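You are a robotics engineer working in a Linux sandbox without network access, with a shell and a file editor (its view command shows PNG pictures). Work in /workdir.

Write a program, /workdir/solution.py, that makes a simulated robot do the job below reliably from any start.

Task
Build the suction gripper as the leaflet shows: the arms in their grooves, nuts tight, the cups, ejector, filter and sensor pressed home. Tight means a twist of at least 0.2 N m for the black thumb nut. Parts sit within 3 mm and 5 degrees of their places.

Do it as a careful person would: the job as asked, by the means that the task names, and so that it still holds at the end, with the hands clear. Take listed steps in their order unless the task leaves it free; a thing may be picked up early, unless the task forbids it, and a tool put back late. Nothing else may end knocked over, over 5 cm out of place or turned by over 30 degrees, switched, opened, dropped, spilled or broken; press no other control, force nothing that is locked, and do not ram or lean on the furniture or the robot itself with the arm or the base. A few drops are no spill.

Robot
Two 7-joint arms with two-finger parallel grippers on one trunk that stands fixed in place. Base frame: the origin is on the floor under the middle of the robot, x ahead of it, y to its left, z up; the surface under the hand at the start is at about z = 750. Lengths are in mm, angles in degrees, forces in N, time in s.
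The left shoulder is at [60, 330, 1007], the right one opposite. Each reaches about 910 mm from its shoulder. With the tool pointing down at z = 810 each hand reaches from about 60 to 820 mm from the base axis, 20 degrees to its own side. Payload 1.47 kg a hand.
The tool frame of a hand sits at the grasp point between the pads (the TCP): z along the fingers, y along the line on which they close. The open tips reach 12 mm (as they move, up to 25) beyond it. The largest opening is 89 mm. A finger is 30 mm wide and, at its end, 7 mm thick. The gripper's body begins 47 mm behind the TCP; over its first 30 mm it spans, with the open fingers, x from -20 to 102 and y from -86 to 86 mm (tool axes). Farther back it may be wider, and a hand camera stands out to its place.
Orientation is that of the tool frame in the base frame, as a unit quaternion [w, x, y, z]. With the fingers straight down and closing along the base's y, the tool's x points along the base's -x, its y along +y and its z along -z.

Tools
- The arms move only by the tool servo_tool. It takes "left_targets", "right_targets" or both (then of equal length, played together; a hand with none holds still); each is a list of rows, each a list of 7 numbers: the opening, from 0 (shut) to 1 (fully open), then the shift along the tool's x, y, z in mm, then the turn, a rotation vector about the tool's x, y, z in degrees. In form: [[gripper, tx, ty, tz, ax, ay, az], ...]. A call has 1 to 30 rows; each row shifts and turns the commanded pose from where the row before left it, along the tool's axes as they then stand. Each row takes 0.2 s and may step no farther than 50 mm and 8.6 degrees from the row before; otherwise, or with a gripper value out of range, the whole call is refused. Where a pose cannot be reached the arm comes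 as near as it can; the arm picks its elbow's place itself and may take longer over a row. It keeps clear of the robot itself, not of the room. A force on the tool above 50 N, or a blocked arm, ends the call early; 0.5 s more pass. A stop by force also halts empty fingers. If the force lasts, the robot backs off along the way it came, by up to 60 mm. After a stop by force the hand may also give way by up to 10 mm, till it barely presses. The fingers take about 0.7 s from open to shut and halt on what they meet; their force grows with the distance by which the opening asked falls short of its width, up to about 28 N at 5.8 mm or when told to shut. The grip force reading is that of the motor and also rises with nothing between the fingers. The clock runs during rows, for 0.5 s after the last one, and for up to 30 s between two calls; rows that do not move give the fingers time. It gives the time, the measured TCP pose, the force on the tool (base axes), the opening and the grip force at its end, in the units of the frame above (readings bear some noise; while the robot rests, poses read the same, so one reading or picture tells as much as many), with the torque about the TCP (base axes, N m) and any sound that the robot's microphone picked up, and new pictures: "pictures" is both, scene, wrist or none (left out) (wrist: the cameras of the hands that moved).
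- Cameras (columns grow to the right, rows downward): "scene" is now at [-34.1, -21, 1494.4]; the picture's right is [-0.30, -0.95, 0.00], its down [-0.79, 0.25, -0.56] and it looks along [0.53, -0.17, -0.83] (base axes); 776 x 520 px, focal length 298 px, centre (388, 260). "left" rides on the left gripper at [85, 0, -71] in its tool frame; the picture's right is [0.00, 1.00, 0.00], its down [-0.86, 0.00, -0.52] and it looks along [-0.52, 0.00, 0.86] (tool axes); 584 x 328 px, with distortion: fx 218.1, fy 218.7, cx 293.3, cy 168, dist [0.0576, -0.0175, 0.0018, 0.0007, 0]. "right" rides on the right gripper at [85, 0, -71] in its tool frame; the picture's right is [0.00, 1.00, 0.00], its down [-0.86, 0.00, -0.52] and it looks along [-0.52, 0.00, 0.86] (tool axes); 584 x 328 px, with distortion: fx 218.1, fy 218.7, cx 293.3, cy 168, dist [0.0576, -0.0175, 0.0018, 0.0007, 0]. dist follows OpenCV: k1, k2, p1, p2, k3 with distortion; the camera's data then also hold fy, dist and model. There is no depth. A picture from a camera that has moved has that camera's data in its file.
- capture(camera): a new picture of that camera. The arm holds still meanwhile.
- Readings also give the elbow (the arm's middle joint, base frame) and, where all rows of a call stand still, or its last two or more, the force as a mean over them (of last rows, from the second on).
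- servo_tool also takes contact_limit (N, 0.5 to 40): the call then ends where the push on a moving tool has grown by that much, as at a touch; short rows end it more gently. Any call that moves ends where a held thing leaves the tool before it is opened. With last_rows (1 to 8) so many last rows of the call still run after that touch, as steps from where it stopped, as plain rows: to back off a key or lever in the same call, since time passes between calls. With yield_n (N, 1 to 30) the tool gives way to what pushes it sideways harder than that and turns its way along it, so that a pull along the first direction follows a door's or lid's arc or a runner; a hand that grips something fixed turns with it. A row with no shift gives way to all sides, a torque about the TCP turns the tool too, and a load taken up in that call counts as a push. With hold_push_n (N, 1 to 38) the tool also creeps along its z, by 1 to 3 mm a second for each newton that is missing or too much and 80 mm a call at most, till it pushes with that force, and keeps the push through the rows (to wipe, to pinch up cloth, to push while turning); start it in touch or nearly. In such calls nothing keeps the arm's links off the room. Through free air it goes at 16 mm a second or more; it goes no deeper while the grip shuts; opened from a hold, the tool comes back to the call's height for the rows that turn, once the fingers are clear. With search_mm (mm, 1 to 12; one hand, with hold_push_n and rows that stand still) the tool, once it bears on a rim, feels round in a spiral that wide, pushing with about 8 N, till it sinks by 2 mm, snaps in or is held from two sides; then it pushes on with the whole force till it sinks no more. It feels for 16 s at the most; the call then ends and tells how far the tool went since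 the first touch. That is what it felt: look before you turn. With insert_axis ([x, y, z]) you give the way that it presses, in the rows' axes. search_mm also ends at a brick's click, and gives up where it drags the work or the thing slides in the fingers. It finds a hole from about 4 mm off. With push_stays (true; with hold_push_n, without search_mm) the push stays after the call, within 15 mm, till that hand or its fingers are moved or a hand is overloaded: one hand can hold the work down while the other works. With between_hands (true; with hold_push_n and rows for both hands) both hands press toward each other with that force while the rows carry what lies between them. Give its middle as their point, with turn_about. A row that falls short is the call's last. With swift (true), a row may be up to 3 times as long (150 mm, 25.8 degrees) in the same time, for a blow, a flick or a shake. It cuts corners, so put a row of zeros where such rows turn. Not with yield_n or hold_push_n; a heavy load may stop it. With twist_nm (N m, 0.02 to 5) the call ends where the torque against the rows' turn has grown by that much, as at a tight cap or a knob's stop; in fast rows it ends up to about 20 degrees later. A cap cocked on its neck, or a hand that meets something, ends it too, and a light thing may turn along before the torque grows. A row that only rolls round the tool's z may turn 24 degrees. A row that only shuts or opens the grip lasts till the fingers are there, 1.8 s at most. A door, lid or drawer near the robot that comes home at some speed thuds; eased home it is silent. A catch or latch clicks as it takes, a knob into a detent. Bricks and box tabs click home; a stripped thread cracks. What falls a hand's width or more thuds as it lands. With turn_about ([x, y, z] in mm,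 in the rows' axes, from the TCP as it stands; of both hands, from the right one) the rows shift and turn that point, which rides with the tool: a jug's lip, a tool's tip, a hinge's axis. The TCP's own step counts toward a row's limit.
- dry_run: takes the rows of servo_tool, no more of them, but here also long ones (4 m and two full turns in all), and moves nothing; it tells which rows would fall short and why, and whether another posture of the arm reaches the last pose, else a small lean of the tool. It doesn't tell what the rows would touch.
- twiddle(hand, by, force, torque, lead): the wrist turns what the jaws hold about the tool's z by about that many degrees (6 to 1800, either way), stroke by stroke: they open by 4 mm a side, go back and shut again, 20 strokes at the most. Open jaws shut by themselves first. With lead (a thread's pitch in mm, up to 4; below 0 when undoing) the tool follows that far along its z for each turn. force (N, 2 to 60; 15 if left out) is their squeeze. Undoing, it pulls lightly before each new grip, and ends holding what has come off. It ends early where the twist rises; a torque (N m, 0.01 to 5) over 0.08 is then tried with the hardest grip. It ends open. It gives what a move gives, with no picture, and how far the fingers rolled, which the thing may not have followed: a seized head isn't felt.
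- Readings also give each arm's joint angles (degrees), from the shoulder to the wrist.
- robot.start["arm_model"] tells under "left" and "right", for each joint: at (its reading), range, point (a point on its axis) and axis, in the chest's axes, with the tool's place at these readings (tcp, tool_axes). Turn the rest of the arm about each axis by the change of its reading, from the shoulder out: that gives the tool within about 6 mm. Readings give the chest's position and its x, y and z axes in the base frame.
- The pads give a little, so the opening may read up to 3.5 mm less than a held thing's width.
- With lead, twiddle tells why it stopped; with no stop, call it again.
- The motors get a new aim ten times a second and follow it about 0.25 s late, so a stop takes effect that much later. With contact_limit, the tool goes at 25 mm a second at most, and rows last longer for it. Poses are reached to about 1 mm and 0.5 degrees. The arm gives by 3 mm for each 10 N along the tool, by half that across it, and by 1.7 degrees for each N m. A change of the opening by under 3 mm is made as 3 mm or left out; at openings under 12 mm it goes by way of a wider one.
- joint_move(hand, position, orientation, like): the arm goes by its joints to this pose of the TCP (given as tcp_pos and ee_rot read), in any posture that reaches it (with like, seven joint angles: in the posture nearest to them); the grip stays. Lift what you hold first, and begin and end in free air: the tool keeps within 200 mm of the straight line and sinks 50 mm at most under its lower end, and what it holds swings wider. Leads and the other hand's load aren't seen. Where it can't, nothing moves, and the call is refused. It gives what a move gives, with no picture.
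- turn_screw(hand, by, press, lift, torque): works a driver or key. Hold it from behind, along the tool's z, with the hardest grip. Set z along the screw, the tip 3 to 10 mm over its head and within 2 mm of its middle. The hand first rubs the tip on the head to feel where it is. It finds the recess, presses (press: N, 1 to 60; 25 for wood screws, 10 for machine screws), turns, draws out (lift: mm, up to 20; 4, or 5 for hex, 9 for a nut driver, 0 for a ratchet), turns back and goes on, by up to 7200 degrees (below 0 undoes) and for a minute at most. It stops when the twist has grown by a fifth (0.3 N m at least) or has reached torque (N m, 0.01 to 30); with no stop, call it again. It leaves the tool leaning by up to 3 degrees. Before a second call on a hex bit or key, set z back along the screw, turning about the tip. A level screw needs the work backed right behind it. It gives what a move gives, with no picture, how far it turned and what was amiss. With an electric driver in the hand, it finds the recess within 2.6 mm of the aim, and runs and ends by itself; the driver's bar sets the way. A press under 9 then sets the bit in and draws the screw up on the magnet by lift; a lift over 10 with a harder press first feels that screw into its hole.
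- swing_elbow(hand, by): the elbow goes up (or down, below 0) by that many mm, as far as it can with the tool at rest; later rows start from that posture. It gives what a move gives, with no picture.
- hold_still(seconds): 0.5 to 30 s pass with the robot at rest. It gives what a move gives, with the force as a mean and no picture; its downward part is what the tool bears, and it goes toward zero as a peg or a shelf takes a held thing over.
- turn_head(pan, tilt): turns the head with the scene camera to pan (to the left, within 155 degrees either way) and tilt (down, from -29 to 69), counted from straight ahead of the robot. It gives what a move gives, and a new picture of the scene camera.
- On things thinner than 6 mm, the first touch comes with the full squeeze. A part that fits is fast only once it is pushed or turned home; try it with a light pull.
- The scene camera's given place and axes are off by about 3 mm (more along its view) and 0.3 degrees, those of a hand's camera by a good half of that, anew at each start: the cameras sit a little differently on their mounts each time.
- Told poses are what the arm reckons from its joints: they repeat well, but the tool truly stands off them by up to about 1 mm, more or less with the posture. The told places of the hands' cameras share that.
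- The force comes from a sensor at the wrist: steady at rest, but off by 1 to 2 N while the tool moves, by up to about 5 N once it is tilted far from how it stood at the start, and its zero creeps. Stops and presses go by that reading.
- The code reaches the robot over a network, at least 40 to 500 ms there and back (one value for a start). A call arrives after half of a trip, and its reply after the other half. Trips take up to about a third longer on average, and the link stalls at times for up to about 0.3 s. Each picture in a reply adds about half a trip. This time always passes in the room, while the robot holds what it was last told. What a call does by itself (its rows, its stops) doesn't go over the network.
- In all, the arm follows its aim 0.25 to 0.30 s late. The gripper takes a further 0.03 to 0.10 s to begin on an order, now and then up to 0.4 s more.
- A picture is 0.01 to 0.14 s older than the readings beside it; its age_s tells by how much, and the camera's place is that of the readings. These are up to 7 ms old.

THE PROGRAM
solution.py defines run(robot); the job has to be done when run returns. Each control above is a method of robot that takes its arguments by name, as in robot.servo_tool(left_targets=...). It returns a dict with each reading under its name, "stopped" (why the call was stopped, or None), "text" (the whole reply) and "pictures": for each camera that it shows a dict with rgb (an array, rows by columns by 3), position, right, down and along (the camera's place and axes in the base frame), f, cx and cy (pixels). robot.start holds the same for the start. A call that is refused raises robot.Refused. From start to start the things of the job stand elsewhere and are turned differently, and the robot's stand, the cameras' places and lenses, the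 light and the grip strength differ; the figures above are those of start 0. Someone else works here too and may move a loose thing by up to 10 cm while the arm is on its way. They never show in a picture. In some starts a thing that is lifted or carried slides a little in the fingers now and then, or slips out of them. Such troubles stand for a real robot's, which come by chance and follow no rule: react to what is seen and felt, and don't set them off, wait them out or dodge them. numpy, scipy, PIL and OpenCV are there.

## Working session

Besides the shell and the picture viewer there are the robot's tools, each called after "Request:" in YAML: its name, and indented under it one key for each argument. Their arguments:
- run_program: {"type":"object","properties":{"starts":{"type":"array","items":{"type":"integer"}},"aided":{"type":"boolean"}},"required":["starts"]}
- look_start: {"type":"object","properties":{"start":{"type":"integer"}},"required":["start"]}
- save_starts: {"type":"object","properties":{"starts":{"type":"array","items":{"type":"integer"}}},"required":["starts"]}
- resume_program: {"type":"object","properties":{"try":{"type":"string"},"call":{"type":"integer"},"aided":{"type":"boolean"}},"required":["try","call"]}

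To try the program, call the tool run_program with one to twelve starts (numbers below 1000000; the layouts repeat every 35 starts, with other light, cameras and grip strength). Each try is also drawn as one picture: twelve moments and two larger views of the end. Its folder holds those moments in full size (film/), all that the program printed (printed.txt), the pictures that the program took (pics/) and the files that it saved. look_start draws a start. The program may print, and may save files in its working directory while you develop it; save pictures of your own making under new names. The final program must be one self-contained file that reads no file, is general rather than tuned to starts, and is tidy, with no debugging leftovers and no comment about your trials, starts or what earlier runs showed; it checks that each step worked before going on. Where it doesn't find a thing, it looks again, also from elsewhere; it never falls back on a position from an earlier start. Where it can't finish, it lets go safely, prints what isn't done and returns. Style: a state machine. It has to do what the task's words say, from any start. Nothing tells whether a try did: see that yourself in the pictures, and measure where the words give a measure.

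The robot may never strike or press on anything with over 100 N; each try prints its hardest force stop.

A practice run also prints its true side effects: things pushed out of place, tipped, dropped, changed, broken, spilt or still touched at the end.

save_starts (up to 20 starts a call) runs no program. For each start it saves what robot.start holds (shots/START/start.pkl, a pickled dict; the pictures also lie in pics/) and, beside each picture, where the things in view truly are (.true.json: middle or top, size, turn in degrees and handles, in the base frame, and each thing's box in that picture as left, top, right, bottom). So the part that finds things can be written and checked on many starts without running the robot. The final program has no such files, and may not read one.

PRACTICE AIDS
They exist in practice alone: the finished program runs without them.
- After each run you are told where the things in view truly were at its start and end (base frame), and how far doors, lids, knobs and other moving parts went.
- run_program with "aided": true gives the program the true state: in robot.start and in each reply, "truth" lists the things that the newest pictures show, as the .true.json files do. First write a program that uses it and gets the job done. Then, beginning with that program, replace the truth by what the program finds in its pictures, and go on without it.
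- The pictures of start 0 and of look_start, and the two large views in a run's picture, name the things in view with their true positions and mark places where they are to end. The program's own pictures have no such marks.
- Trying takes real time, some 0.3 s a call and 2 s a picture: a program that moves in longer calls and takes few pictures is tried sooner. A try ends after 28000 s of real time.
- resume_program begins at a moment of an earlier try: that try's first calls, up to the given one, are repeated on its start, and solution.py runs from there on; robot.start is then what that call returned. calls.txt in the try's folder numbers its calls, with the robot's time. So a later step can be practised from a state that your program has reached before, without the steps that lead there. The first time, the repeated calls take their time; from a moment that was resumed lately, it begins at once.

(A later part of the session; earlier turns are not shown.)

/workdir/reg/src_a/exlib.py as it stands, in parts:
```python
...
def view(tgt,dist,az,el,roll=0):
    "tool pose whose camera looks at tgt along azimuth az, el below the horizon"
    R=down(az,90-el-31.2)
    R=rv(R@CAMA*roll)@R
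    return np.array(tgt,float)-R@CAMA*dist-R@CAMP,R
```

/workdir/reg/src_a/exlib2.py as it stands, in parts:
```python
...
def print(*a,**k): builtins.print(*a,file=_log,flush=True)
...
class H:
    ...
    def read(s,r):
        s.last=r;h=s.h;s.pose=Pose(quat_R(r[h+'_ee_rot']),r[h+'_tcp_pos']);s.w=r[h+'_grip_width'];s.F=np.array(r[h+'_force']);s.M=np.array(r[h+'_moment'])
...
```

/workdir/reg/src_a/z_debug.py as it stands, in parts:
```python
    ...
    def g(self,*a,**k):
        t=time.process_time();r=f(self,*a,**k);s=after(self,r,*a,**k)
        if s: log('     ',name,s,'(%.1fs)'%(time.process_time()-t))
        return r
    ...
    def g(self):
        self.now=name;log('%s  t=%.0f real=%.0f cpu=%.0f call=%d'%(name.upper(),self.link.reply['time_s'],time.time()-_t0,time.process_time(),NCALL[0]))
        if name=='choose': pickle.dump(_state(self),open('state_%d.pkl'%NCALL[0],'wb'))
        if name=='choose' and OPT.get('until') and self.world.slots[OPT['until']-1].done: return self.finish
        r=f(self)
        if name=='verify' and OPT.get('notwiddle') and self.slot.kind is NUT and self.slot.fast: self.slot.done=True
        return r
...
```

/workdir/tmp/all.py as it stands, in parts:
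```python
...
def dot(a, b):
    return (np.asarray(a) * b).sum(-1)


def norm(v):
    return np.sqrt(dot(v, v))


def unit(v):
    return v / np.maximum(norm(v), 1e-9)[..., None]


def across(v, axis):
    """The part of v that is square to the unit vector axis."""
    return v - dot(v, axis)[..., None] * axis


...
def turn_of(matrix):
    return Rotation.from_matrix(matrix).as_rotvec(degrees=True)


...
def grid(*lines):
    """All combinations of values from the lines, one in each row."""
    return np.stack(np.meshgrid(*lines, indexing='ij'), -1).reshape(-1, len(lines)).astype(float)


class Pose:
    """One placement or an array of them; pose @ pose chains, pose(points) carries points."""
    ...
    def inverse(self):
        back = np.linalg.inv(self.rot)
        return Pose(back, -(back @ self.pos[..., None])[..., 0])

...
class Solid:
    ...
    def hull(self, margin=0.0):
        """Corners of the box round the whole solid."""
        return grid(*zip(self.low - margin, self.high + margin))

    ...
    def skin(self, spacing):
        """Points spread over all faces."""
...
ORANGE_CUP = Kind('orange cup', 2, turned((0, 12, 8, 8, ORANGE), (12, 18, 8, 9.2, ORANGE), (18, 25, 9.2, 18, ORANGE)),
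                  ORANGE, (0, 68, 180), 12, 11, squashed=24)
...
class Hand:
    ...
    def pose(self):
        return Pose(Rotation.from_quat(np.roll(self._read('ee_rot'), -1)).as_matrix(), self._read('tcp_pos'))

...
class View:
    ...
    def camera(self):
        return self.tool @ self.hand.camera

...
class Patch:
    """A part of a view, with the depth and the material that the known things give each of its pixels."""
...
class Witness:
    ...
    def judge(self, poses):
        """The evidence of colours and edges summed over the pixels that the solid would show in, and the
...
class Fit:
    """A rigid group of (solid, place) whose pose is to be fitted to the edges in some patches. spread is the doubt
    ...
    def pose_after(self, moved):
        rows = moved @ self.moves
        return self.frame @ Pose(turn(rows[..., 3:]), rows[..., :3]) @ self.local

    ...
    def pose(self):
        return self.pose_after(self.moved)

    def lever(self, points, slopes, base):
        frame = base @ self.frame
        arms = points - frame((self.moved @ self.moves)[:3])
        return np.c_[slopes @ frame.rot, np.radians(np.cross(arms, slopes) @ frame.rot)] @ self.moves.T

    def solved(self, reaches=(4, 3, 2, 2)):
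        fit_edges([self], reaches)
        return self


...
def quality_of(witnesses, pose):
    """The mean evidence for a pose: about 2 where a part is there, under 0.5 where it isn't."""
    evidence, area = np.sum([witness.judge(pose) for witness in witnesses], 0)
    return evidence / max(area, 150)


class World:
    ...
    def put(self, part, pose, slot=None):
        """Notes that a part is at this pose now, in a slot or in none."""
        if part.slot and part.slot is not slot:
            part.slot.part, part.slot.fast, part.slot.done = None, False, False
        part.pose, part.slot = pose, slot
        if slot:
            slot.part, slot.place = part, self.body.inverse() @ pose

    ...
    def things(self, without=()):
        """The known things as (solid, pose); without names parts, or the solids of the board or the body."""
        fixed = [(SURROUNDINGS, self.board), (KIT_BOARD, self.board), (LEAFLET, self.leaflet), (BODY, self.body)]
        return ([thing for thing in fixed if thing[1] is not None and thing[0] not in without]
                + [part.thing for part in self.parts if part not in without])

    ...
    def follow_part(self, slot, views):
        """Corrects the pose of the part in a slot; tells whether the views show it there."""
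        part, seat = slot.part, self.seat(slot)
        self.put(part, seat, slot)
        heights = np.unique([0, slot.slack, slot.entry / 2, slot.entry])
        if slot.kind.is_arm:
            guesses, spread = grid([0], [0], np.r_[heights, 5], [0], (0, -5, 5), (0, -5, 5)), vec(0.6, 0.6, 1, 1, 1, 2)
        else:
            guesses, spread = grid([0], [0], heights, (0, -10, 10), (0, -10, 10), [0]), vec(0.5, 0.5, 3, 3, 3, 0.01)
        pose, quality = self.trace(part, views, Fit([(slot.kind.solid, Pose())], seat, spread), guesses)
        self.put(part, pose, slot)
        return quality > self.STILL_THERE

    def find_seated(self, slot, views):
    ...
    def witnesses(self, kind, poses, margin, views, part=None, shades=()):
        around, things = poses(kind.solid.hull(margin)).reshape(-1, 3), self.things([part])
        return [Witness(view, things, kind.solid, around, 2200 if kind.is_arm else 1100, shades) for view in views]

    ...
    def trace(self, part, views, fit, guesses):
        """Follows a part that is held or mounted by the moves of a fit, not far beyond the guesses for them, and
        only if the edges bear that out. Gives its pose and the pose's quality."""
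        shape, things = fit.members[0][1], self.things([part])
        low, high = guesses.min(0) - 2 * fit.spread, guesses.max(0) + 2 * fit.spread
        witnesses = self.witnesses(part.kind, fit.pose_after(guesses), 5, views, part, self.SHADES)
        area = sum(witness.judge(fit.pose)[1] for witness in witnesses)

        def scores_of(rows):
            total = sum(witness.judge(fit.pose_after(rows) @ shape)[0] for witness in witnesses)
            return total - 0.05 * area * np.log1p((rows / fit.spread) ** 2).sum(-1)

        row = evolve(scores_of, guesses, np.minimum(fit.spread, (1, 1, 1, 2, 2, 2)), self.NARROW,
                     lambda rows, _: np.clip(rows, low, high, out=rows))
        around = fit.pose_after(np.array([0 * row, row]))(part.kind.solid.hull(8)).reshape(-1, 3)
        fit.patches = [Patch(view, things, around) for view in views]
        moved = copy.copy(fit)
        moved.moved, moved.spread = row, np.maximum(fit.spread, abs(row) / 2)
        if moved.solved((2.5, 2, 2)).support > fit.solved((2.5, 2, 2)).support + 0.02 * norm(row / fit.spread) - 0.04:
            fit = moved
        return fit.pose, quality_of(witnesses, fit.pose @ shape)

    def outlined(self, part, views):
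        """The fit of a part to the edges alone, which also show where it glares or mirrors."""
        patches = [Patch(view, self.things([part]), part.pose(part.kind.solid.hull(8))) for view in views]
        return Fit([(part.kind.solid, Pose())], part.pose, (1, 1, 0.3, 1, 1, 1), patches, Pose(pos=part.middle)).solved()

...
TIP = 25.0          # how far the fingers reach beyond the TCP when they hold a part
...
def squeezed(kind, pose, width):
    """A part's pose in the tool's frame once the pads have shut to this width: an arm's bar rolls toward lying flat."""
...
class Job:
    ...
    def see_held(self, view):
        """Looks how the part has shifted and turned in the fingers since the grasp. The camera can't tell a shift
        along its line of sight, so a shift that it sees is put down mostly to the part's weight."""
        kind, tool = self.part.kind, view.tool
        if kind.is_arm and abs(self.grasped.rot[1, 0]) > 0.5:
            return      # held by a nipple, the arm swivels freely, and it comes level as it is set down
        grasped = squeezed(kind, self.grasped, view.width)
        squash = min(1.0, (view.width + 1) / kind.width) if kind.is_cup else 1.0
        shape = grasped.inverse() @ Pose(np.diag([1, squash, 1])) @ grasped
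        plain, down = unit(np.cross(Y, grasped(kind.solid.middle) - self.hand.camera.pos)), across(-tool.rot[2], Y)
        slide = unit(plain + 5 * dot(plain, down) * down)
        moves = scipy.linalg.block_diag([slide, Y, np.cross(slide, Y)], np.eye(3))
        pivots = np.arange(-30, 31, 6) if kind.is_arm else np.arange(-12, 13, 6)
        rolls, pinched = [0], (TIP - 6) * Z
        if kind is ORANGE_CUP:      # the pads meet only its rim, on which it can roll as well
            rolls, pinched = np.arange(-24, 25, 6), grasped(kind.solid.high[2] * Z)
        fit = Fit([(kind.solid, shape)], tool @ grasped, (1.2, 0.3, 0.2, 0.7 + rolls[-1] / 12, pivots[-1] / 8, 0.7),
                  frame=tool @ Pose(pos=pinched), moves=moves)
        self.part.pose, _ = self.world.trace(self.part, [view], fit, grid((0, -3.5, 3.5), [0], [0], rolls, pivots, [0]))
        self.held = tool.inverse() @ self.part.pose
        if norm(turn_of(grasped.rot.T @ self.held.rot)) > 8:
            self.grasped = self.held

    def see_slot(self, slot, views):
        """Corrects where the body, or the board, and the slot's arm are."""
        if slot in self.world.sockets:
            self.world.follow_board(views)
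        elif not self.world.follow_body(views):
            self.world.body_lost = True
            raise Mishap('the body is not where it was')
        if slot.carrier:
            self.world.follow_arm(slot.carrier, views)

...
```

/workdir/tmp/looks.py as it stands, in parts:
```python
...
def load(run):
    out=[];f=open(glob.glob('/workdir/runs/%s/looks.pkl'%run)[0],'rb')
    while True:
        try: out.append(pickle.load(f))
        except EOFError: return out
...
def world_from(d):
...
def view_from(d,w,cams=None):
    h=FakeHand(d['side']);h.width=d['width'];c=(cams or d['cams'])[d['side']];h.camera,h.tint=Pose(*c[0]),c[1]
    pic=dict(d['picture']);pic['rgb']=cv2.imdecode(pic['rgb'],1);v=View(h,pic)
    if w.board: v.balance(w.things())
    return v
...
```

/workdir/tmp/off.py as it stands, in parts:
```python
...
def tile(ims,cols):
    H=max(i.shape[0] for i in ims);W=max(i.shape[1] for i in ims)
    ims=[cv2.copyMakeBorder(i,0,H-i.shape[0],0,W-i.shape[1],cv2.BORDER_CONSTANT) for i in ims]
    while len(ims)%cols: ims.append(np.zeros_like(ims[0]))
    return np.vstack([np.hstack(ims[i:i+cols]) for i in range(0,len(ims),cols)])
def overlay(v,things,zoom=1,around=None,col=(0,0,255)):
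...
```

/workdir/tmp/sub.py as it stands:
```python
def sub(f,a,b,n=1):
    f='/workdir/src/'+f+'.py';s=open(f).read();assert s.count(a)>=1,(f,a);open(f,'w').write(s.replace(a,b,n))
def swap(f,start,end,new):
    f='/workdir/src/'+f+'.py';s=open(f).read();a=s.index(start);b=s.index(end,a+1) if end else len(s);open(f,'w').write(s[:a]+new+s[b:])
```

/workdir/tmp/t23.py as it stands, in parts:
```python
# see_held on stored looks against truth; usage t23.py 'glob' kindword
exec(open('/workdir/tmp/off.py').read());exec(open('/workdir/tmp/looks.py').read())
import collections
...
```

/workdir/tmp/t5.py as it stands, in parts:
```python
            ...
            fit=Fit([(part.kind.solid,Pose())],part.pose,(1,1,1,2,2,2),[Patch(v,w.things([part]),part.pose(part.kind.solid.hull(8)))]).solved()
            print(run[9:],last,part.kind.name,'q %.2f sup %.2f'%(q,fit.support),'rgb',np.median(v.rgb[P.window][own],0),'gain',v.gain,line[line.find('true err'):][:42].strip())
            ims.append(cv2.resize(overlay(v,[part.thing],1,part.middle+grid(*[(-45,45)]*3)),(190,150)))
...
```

View /workdir/tmp/o.png

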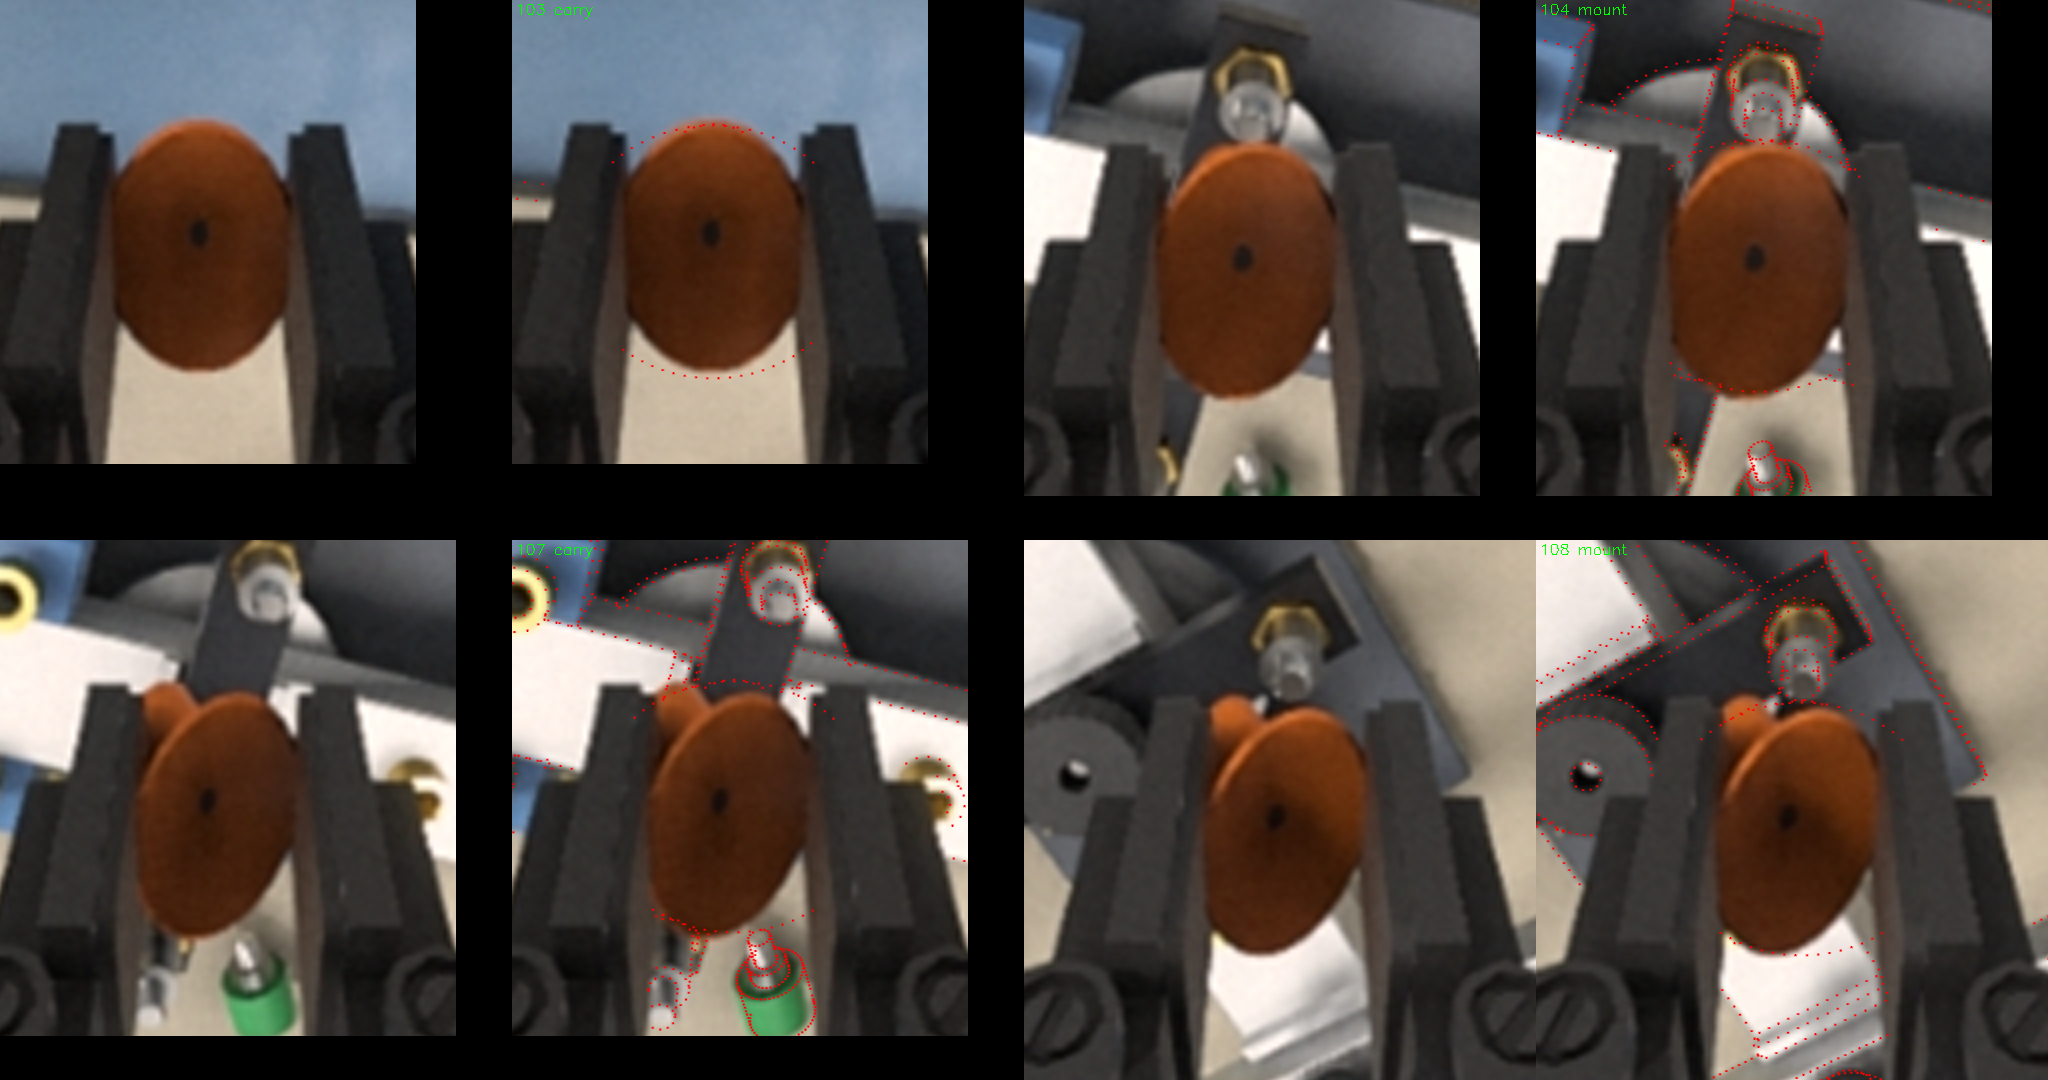

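```bash
cd /workdir && cat > tmp/t24.py <<'E'
exec(open('/workdir/tmp/off.py').read());exec(open('/workdir/tmp/looks.py').read())
L=load('017_start7');g=Pose(*L[103]['held']);ims=[]
for n,roll in (103,0),(104,12),(107,28),(108,28):
    d=L[n];w=world_from(d);v=view_from(d,w);p=w.parts[d['part']];k=p.kind;tool=v.tool
    sq=min(1,(v.width+1)/k.width);shape=g.inverse()@Pose(np.diag([1,sq,1]))@g
    fit=Fit([(k.solid,shape)],tool@g,(1.2,.3,.2,2.7,1.5,.7),frame=tool@Pose(pos=g(25*Z)))
    W=w.witnesses(k,fit.pose_after(grid([0],[0],[0],(-30,0,30),[0],[0])),5,[v],p,w.SHADES)[0]
    fit.patches=[Patch(v,w.things([p]),p.pose(k.solid.hull(15)))]
    print(n,'w',v.width,'area',W.judge(fit.pose@shape)[1])
    for r in range(-30,31,6):
        rows=grid(np.arange(-3,3.1,1),np.arange(-1,1.1,.5),[0],[r],(-6,0,6),[0]);s=W.judge(fit.pose_after(rows)@shape)[0]
        f=copy.copy(fit);f.moved=rows[s.argmax()].copy();f.spread=np.maximum(fit.spread,abs(f.moved)/2);f.solved((2.5,2,2))
        print('  ',r,int(s.max()),rows[s.argmax()],'sup %.2f'%f.support,f.moved)
        if r==(0,12,30)[(0,12,28).index(roll)] or r==-(0,12,30)[(0,12,28).index(roll)] and roll: ims.append(overlay(v,[(k.solid,fit.pose_after(rows[s.argmax()])@shape)],3,p.middle+grid(*[(-22,22)]*3),(0,255,0)))
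cv2.imwrite('tmp/o.png',tile(ims,4))
E
python tmp/t24.py
```

```text
103 w 23.9 area 2416
   -30 9413 [  1.  -1.   0. -30.  -6.   0.] sup 0.56 [  0.85  -0.64   0.05 -23.69  -1.01   0.53]
   -24 9518 [  1.  -1.   0. -24.   0.   0.] sup 0.70 [  0.88  -0.61   0.1  -14.94   0.47   0.73]
   -18 9479 [  1.  -1.   0. -18.   0.   0.] sup 0.77 [  0.9   -0.6    0.09 -12.65   0.59   0.59]
   -12 9674 [  1.  -1.   0. -12.   0.   0.] sup 0.78 [ 0.88 -0.53  0.09 -8.95  0.82  0.37]
   -6 9695 [ 1.  -0.5  0.  -6.   0.   0. ] sup 0.82 [ 0.89 -0.2   0.1  -0.93  0.68 -0.09]
   0 9657 [ 0.  -0.5  0.   0.   6.   0. ] sup 0.61 [ 0.32 -0.12  0.05  0.6   3.22  0.05]
   6 9683 [0. 0. 0. 6. 6. 0.] sup 0.66 [0.35 0.01 0.03 3.41 3.13 0.03]
   12 9681 [ 1.   0.5  0.  12.   0.   0. ] sup 0.80 [ 0.84  0.15  0.1   9.64  0.83 -0.39]
   18 9623 [ 1.   0.5  0.  18.   0.   0. ] sup 0.71 [ 0.78  0.27  0.08 13.29  0.8  -0.39]
   24 9635 [ 1.  0.  0. 24.  0.  0.] sup 0.51 [ 0.82 -0.    0.05 20.92 -0.2  -0.41]
   30 9568 [ 1.   0.5  0.  30.   0.   0. ] sup 0.53 [ 0.83  0.23  0.07 24.28  0.34 -0.49]
104 w 23.9 area 2416
   -30 8704 [  1.  -1.   0. -30.  -6.   0.] sup 0.35 [  0.56  -0.37   0.   -29.84  -3.34   0.1 ]
   -24 8673 [ -1.  -1.   0. -24.  -6.   0.] sup 0.39 [ -0.21   0.05  -0.02 -14.51  -3.54   0.21]
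   -18 8682 [  2.  -1.   0. -18.  -6.   0.] sup 0.32 [ 0.74 -0.11  0.02 -8.77 -1.    0.18]
   -12 8702 [  0.   -0.5   0.  -12.    6.    0. ] sup 0.37 [  0.43   0.14   0.01 -10.     4.29   0.01]
   -6 8840 [ 0. -1.  0. -6.  6.  0.] sup 0.33 [ 0.04  0.01  0.02 -2.85  4.27  0.1 ]
   0 8927 [ 0. -1.  0.  0.  0.  0.] sup 0.47 [ 0.34 -0.07  0.01  0.84 -0.27  0.24]
   6 8986 [ 0. -1.  0.  6.  0.  0.] sup 0.34 [ 0.26 -0.28  0.    2.71 -0.06  0.27]
   12 8940 [ 0.  0.  0. 12.  0.  0.] sup 0.57 [ 0.26  0.13  0.01  8.18 -0.71  0.3 ]
   18 8951 [ 1.  -0.5  0.  18.   0.   0. ] sup 0.54 [ 0.67  0.01  0.02 16.41 -0.03  0.29]
   24 8954 [ 0.  -0.5  0.  24.   0.   0. ] sup 0.49 [ 0.4  -0.08  0.01 21.5  -0.06  0.26]
   30 8844 [ 0.  0.  0. 30.  0.  0.] sup 0.45 [ 0.38 -0.08 -0.   22.73  0.02  0.36]
107 w 21.3 area 2160
   -30 7751 [  2.  -1.   0. -30.  -6.   0.] sup 0.14 [  0.54  -0.06   0.02 -20.73  -0.18   0.06]
   -24 7623 [  0.  -1.   0. -24.   0.   0.] sup 0.21 [ -0.11  -0.39  -0.   -23.29  -0.34   0.09]
   -18 7599 [  1.  -1.   0. -18.   0.   0.] sup 0.21 [ 0.32 -0.14  0.02 -9.85  0.52 -0.  ]
   -12 7621 [  0.   -0.5   0.  -12.    0.    0. ] sup 0.26 [-0.2   0.16 -0.01 -9.28 -0.08  0.08]
   -6 7682 [ 0. -1.  0. -6.  0.  0.] sup 0.25 [-0.24  0.16  0.    0.26  0.34  0.08]
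   0 7868 [ 1. -1.  0.  0.  0.  0.] sup 0.19 [ 0.77 -0.29  0.03  0.14  0.48 -0.02]
   6 7927 [ 0. -1.  0.  6.  0.  0.] sup 0.25 [-0.23  0.11 -0.    0.08  0.37  0.09]
   12 7953 [ 0.  -0.5  0.  12.   6.   0. ] sup 0.18 [ 0.32 -0.09  0.01 12.21  4.94  0.19]
   18 8109 [-1. -1.  0. 18.  6.  0.] sup 0.29 [-0.69 -0.36 -0.01 18.3   4.92  0.21]
   24 8097 [ 1.  0.  0. 24.  6.  0.] sup 0.28 [ 0.88  0.06  0.05 25.1   4.74  0.35]
   30 8166 [ 1.  -0.5  0.  30.   6.   0. ] sup 0.25 [ 0.71 -0.08  0.04 27.57  4.83  0.43]
108 w 21.3 area 2160
   -30 8860 [  0.  -1.   0. -30.  -6.   0.] sup 0.30 [ -0.23  -0.36  -0.01 -25.15  -2.5    0.11]
   -24 8767 [ -1.  -1.   0. -24.  -6.   0.] sup 0.19 [ -0.62  -0.21  -0.   -17.07  -0.77   0.02]
   -18 8759 [  0.  -1.   0. -18.  -6.   0.] sup 0.27 [ -0.4   -0.4   -0.02 -10.87  -2.74   0.08]
   -12 8694 [  0.  -1.   0. -12.  -6.   0.] sup 0.25 [-0.18 -0.44 -0.01  1.3  -2.37  0.02]
   -6 8804 [ 0. -1.  0. -6. -6.  0.] sup 0.25 [-0.39 -0.39 -0.03  0.26 -3.    0.05]
   0 8897 [ 1. -1.  0.  0.  0.  0.] sup 0.33 [ 0.55 -0.69  0.03  0.44  0.11 -0.03]
   6 8921 [ 0.  -0.5  0.   6.  -6.   0. ] sup 0.25 [-0.46 -0.15 -0.02  0.28 -2.53  0.04]
   12 8959 [ 2. -1.  0. 12.  0.  0.] sup 0.33 [ 1.4  -0.89  0.06 10.01  1.53  0.22]
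   18 9110 [ 0.  0.  0. 18.  6.  0.] sup 0.34 [ 0.12 -0.14  0.02 17.31  4.42  0.08]
   24 9153 [ 1.  0.  0. 24.  6.  0.] sup 0.37 [ 0.58 -0.13  0.05 22.12  5.22  0.38]
   30 9064 [ 0.   0.5  0.  30.   6.   0. ] sup 0.34 [-0.21  0.3   0.02 26.98  6.05  0.66]
```

```bash
cd /workdir && python - <<'E'
exec(open('/workdir/tmp/sub.py').read())
swap('d_vision',"        arms = points - frame((self.moved","    def solved(",
'''        arms, slopes = frame.inverse()(points) - (self.moved @ self.moves)[:3], slopes @ frame.rot
        return np.c_[slopes, np.radians(np.cross(arms, slopes))] @ self.moves.T

''')
E
cat > tmp/t24.py <<'E'
exec(open('/workdir/tmp/off.py').read());exec(open('/workdir/tmp/looks.py').read())
L=load('017_start7');g=Pose(*L[103]['held']);ims=[]
for n,roll in (103,0),(104,12),(107,28),(108,28):
    d=L[n];w=world_from(d);v=view_from(d,w);p=w.parts[d['part']];k=p.kind;tool=v.tool
    sq=min(1,(v.width+1)/k.width/np.cos(np.radians(roll)));tool=tool@Pose(np.diag([1,sq,1]));shape=Pose()
    fit=Fit([(k.solid,shape)],tool@g,(1.2,.3,.2,2.7,1.5,.7),frame=tool@Pose(pos=g(25*Z)))
    W=w.witnesses(k,fit.pose_after(grid([0],[0],[0],(-30,0,30),[0],[0])),5,[v],p,w.SHADES)[0]
    fit.patches=[Patch(v,w.things([p]),p.pose(k.solid.hull(15)))]
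    print(n,'w',v.width,'area',W.judge(fit.pose@shape)[1])
    for r in range(-6,37,6):
        rows=grid(np.arange(-3,3.1,1),np.arange(-1,1.1,.5),[0],[r],(-6,0,6),[0]);s=W.judge(fit.pose_after(rows)@shape)[0]
        f=copy.copy(fit);f.moved=rows[s.argmax()].copy();f.spread=np.maximum(fit.spread,abs(f.moved)/2);f.solved((2.5,2,2))
        print('  ',r,int(s.max()),rows[s.argmax()],'sup %.2f'%f.support,f.moved)
        if r==(0,12,30)[(0,12,28).index(roll)]: ims.append(overlay(v,[(k.solid,f.pose)],3,p.middle+grid(*[(-22,22)]*3),(0,255,0)))
cv2.imwrite('tmp/o.png',tile(ims,4))
E
python tmp/t24.py
```

```text
103 w 23.9 area 2430
   -6 9713 [ 1.  -0.5  0.  -6.   0.   0. ] sup 0.81 [ 0.9  -0.19  0.1  -0.42  0.59 -0.01]
   0 9732 [1.  0.5 0.  0.  0.  0. ] sup 0.86 [ 0.86 -0.17  0.11 -0.03  0.63 -0.  ]
   6 9682 [1. 1. 0. 6. 0. 0.] sup 0.86 [ 0.88 -0.11  0.11  0.36  0.7   0.01]
   12 9470 [ 1.   0.5  0.  12.   0.   0. ] sup 0.72 [ 0.83 -0.08  0.08  2.88  0.57  0.02]
   18 9157 [ 1.  1.  0. 18.  0.  0.] sup 0.45 [0.66 0.06 0.02 8.02 0.52 0.03]
   24 8883 [ 0.  1.  0. 24.  0.  0.] sup 0.38 [ 0.1  -0.31  0.   18.94 -0.5  -0.02]
   30 8731 [ 2.  1.  0. 30. -6.  0.] sup 0.32 [ 0.73 -0.26  0.01 20.39 -2.3  -0.03]
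   36 8437 [ 2.   0.5  0.  36.  -6.   0. ] sup 0.23 [ 0.65 -0.29  0.02 24.99 -4.12 -0.11]
104 w 23.9 area 2493
   -6 8459 [ 1. -1.  0. -6.  0.  0.] sup 0.48 [ 0.45 -0.05  0.02  1.08 -0.08  0.02]
   0 8678 [ 1.  -0.5  0.   0.   0.   0. ] sup 0.50 [ 0.49 -0.06  0.05  2.01  0.2   0.04]
   6 9005 [ 1. -1.  0.  6.  0.  0.] sup 0.57 [ 0.52 -0.3   0.02  3.67  0.27  0.06]
   12 9020 [ 0.  -0.5  0.  12.   0.   0. ] sup 0.64 [ 0.16 -0.27  0.04 11.58 -0.22  0.03]
   18 9009 [ 0.   0.5  0.  18.   0.   0. ] sup 0.62 [ 0.11 -0.23  0.05 13.21 -0.06  0.02]
   24 9038 [ 1.  1.  0. 24.  0.  0.] sup 0.63 [ 0.17 -0.21  0.05 15.31 -0.1   0.01]
   30 8799 [ 1.   0.5  0.  30.  -6.   0. ] sup 0.33 [ 0.12 -0.25  0.04 18.89 -3.12 -0.06]
   36 8454 [ 2.   0.5  0.  36.  -6.   0. ] sup 0.24 [ 0.83 -0.16  0.04 26.25 -3.38 -0.09]
107 w 21.3 area 2475
   -6 7494 [-1. -1.  0. -6. -6.  0.] sup 0.33 [-0.95 -0.11 -0.03  0.16 -1.42  0.  ]
   0 7658 [-1.  -0.5  0.   0.  -6.   0. ] sup 0.29 [-0.9  -0.03 -0.04  0.59 -1.73  0.01]
   6 7740 [-1. -1.  0.  6.  0.  0.] sup 0.30 [-1.03 -0.12 -0.03  1.01 -0.52  0.01]
   12 7941 [ 0. -1.  0. 12.  6.  0.] sup 0.31 [-0.22 -0.64  0.01 14.42  5.57  0.11]
   18 8317 [-1. -1.  0. 18.  6.  0.] sup 0.56 [-0.75 -0.6   0.   23.42  6.47  0.17]
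   24 8447 [-1. -1.  0. 24.  6.  0.] sup 0.69 [-0.85 -0.46  0.03 27.08  6.44  0.19]
   30 8369 [ 0.   0.5  0.  30.   6.   0. ] sup 0.68 [-0.58 -0.05  0.02 28.27  6.7   0.21]
   36 8141 [ 0.  1.  0. 36.  6.  0.] sup 0.65 [-0.77 -0.14  0.03 28.94  6.21  0.19]
108 w 21.3 area 2475
   -6 8818 [-1. -1.  0. -6. -6.  0.] sup 0.26 [-1.16 -0.15 -0.04  1.29 -2.14  0.02]
   0 9011 [-1.  -0.5  0.   0.  -6.   0. ] sup 0.31 [-0.95 -0.01 -0.04  1.61 -2.11  0.03]
   6 9124 [ 0. -1.  0.  6.  0.  0.] sup 0.26 [-0.42 -0.04 -0.01  1.6   0.03  0.02]
   12 9265 [ 0. -1.  0. 12.  6.  0.] sup 0.33 [-0.18 -0.66  0.01 12.88  4.27  0.09]
   18 9547 [-1. -1.  0. 18.  6.  0.] sup 0.47 [-0.71 -0.11  0.01 21.8   6.11  0.15]
   24 9755 [-1.  -0.5  0.  24.   6.   0. ] sup 0.78 [-0.66 -0.11  0.05 27.25  6.74  0.2 ]
   30 9601 [ 0.   0.5  0.  30.   6.   0. ] sup 0.65 [-0.53 -0.01  0.03 27.82  6.78  0.21]
   36 9422 [ 0.  1.  0. 36.  6.  0.] sup 0.46 [-0.2   0.85  0.04 33.08  6.86  0.25]
```

```bash
cd /workdir && python - <<'E'
exec(open('/workdir/tmp/sub.py').read())
swap('g_job',"        kind, tool = self.part.kind, view.tool\n        if kind.is_arm and abs","    def see_slot(",
'''        kind, tool = self.part.kind, view.tool
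        if kind.is_arm and abs(self.grasped.rot[1, 0]) > 0.5:
            return      # held by a nipple, the arm swivels freely, and it comes level as it is set down
        grasped = squeezed(kind, self.grasped, view.width)
        plain, down = unit(np.cross(Y, grasped(kind.solid.middle) - self.hand.camera.pos)), across(-tool.rot[2], Y)
        slide = unit(plain + 5 * dot(plain, down) * down)
        moves = scipy.linalg.block_diag([slide, Y, np.cross(slide, Y)], np.eye(3))
        pivots = np.arange(-30, 31, 6) if kind.is_arm else np.arange(-12, 13, 6)
        rolls, pinched = [0], (TIP - 6) * Z
        if kind.is_cup:             # the pads squash it
            tool = tool @ Pose(np.diag([1, min(1, (view.width + 1) / np.ptp(grasped(kind.solid.skin(1.5))[:, 1])), 1]))
        if kind is ORANGE_CUP:      # they meet only its rim, on which it can roll as well
            rolls, pinched = np.arange(-24, 25, 6), grasped(kind.solid.high[2] * Z)
        fit = Fit([(kind.solid, Pose())], tool @ grasped, (1.2, 0.3, 0.2, 0.7 + rolls[-1] / 12, pivots[-1] / 8, 0.7),
                  frame=tool @ Pose(pos=pinched), moves=moves)
        seen, _ = self.world.trace(self.part, [view], fit, grid((0, -3.5, 3.5), [0], [0], rolls, pivots, [0]))
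        self.held = tool.inverse() @ seen
        self.part.pose = view.tool @ self.held
        if norm(turn_of(grasped.rot.T @ self.held.rot)) > 8:
            self.grasped = self.held

''')
sub('e_world',"        shape, things = fit.members[0][1], self.things([part])\n","        things = self.things([part])\n")
sub('e_world',"witness.judge(fit.pose_after(rows) @ shape)[0]","witness.judge(fit.pose_after(rows))[0]")
sub('e_world',"quality_of(witnesses, fit.pose @ shape)","quality_of(witnesses, fit.pose)")
E
python tmp/t23.py '017_start*' cup; cat reg/t21_a.txt
```

```text
017_start12 81 carry blue cup [ 1.6 -0.5 -2. ] tilt 85 est 84 w 20.0
017_start21 124 set_down orange cup [ 0.3  3.5 -0.3] tilt 65 est 67 w 22.4
017_start31 103 carry blue cup [-2.   0.6  1.4] tilt 1 est 0 w 20.1
017_start31 106 mount blue cup [-1.8  0.3  2.1] tilt 1 est 0 w 29.3
017_start7 107 carry orange cup [-1.3  3.   0.6] tilt 28 est 12 w 21.3
017_start7 108 mount orange cup [-1.9  0.2  0.9] tilt 28 est 23 w 21.3
Counter({('blue cup', 'good'): 206, ('orange cup', 'good'): 95, ('blue cup', 'bad'): 3, ('orange cup', 'bad'): 3, 'none': 1}) rms [0.84 0.64 0.65 1.31] median [0.62 0.43 0.45 0.53] 52.142778158187866
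017_start10 15 12s 
017_start12 15 9s 
017_start19 15 9s 
017_start2 15 10s 
017_start21 15 14s 
017_start25 15 18s 
017_start28 15 18s 
```

```bash
cd /workdir && ls tmp/t22_*; python - <<'E'
import pickle,glob,numpy as np
R=sum([pickle.load(open(f,'rb')) for f in glob.glob('tmp/t22_*.pkl')],[])
A=np.array([(r[1],r[2],r[3]) for r in R],float)
for there in 1,0:
    B=A[A[:,0]==there];v=B[:,1]+4*np.maximum(B[:,2]-.35,0)
    print(there,len(B),np.sort(v)[:8] if there else np.sort(v)[-8:])
    idx=np.argsort(-B[:,2])[:6] if not there else np.argsort(B[:,1])[:6]
    print(B[idx].round(2))
E
cat reg/t21_a.txt
```

```text
tmp/t22_a.pkl
tmp/t22_b.pkl
1 364 [2.0181107  2.60965979 2.65267941 2.73868095 2.74236956 2.74533596
 2.81153174 2.8143257 ]
[[1.   0.61 0.7 ]
 [1.   0.8  0.85]
 [1.   0.84 0.86]
 [1.   0.9  0.78]
 [1.   0.92 0.86]
 [1.   0.93 0.87]]
0 405 [-0.83343208 -0.80793656 -0.62734297 -0.44588992 -0.33777185  1.05461821
  1.11930154  2.27607275]
[[ 0.   -1.35  0.43]
 [ 0.   -2.87  0.38]
 [ 0.   -2.27  0.36]
 [ 0.   -2.39  0.36]
 [ 0.   -1.3   0.36]
 [ 0.   -2.1   0.35]]
017_start10 15 12s 
017_start12 15 9s 
017_start19 15 9s 
017_start2 15 10s 
017_start21 15 14s 
017_start25 15 18s 
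017_start28 15 18s 
017_start29 15 13s 
017_start31 15 10s off orange cup [11. -3. -0.] tilt 0 est 68
017_start33 15 10s 
```

```bash
cd /workdir && python - <<'E'
exec(open('/workdir/tmp/sub.py').read())
sub('e_world',"        self.put(part, pose, slot)\n        return quality > self.STILL_THERE\n","        self.put(part, pose, slot)\n        return quality + 4 * max(self.outlined(part, views).support - 0.35, 0) > self.STILL_THERE\n")
E
for r in runs/017_start* runs/014_start*; do grep -n "left the tool\|not in the fingers" $r/log.txt | grep -v "^[0-9]*:PRINT the . *hand\|PRINT the [a-z]* arm was" | sed -e "s|^|$(basename $r) |" -e 's/  */ /g' | cut -c1-150; done
```

```text
017_start12 525: #314 joint l T1.0 p [ 376. -185.4 842.1] F [0.2 0.2 0.1] w 0.0 stopped (left hand): the held thing left the tool
017_start19 316:PRINT the thumb nut is not in the fingers. 
017_start2 644:PRINT the blue cup is not in the fingers. 
017_start21 196: #129 servo r n8 d[ 0. -0. 40.] T0.7 p [320.6 210.2 796.9] F [-0.1 -0.2 0.3] w 0.0 stopped in row 1 (right hand): the held thing left 
017_start25 246:PRINT the thumb nut is not in the fingers. 
017_start28 293: #172 joint l T1.6 p [518.3 222.9 845.3] F [0.1 0.2 0.1] w 0.0 stopped (left hand): the held thing left the tool
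017_start28 335:PRINT the thumb nut is not in the fingers. 
017_start28 1063: #596 joint l T3.0 p [ 420.4 -265. 883.8] F [ 1.4 -0.3 2.4] w 0.0 stopped (left hand): the held thing left the tool
017_start28 1222: #694 joint r T3.0 p [423.6 -23.1 842.8] F [-0.7 -0.5 0.3] w 0.0 heard: thud | stopped (right hand): the held thing left the tool
017_start29 296:PRINT the thumb nut is not in the fingers. 
017_start29 1033: #583 joint r T4.0 p [ 456.3 -118.1 1017.8] F [-1.3 -1.2 1.6] w 0.0 heard: thud | stopped (right hand): the held thing left the tool
017_start31 119: #78 joint l T2.1 p [433.2 -72.6 882.6] F [2.5 2.2 1.2] w 0.0 stopped (left hand): the held thing left the tool
017_start31 166: #105 joint r T2.2 p [495.8 -29.4 887.5] F [0.9 2.6 1. ] w 0.0 stopped (right hand): the held thing left the tool
017_start31 1176: #671 joint l T1.9 p [507.9 19. 949. ] F [-0.5 0.7 2.1] w 0.0 heard: thud | stopped (left hand): the held thing left the tool
017_start33 188:PRINT the long arm is not in the fingers. 
017_start67 157: #105 joint l T2.4 p [504.4 66.5 871.7] F [-2.9 0. 0.2] w 0.0 stopped (left hand): the held thing left the tool
017_start67 304: #188 joint r T2.8 p [ 582.4 -138.2 1040.9] F [-0.1 0. 0. ] w 0.0 stopped (right hand): the held thing left the tool
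017_start7 318:PRINT the thumb nut is not in the fingers. 
014_start13 81: #54 servo l n3 d[-12.6 3.3 -1.6] T1.8 p [639.5 41.7 912.6] F [ 0.1 -0.3 0.7] w 0.0 stopped in row 1 (left hand): the held thing left t
014_start13 82:PRINT the long arm is not in the fingers. 
014_start20 77: #54 joint r T0.6 p [ 399.9 -220.2 1099.7] F [ 0.3 0.1 -0.3] w 0.0 heard: thud, thud, thud | stopped (right hand): the held thing left 
014_start20 1567:PRINT the sensor is not in the fingers. 
014_start20 1613: #908 joint r T2.9 p [523.5 -65.2 888.2] F [ 0.5 1.2 -0.8] w 0.0 stops so far: 1 | stopped (right hand): the held thing left the tool
014_start34 81: #55 servo l n4 d[ -0.3 -1.1 -16. ] T2.0 p [638.2 -6.3 895.2] F [ 0.1 -0.2 -0.1] w 0.0 stopped in row 4 (left hand): the held thing lef
014_start34 82:PRINT the long arm is not in the fingers. 
014_start34 1119: #630 joint r T2.1 p [ 642.2 -225.5 986.1] F [-1.3 6.3 2. ] w 0.0 heard: thud | stopped (right hand): the held thing left the tool
014_start34 1655:PRINT the filter is not in the fingers. 
014_start34 1736:PRINT the filter is not in the fingers. 
014_start34 1823:PRINT the filter is not in the fingers. 
014_start36 472:PRINT the thumb nut is not in the fingers. 
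014_start46 142: #89 joint r T1.7 p [390.1 126.4 854.6] F [ 3.8 -1.9 2.2] w 0.0 stopped (right hand): the held thing left the tool
014_start46 1602:PRINT the filter is not in the fingers. 
014_start58 233:PRINT the thumb nut is not in the fingers. 
```

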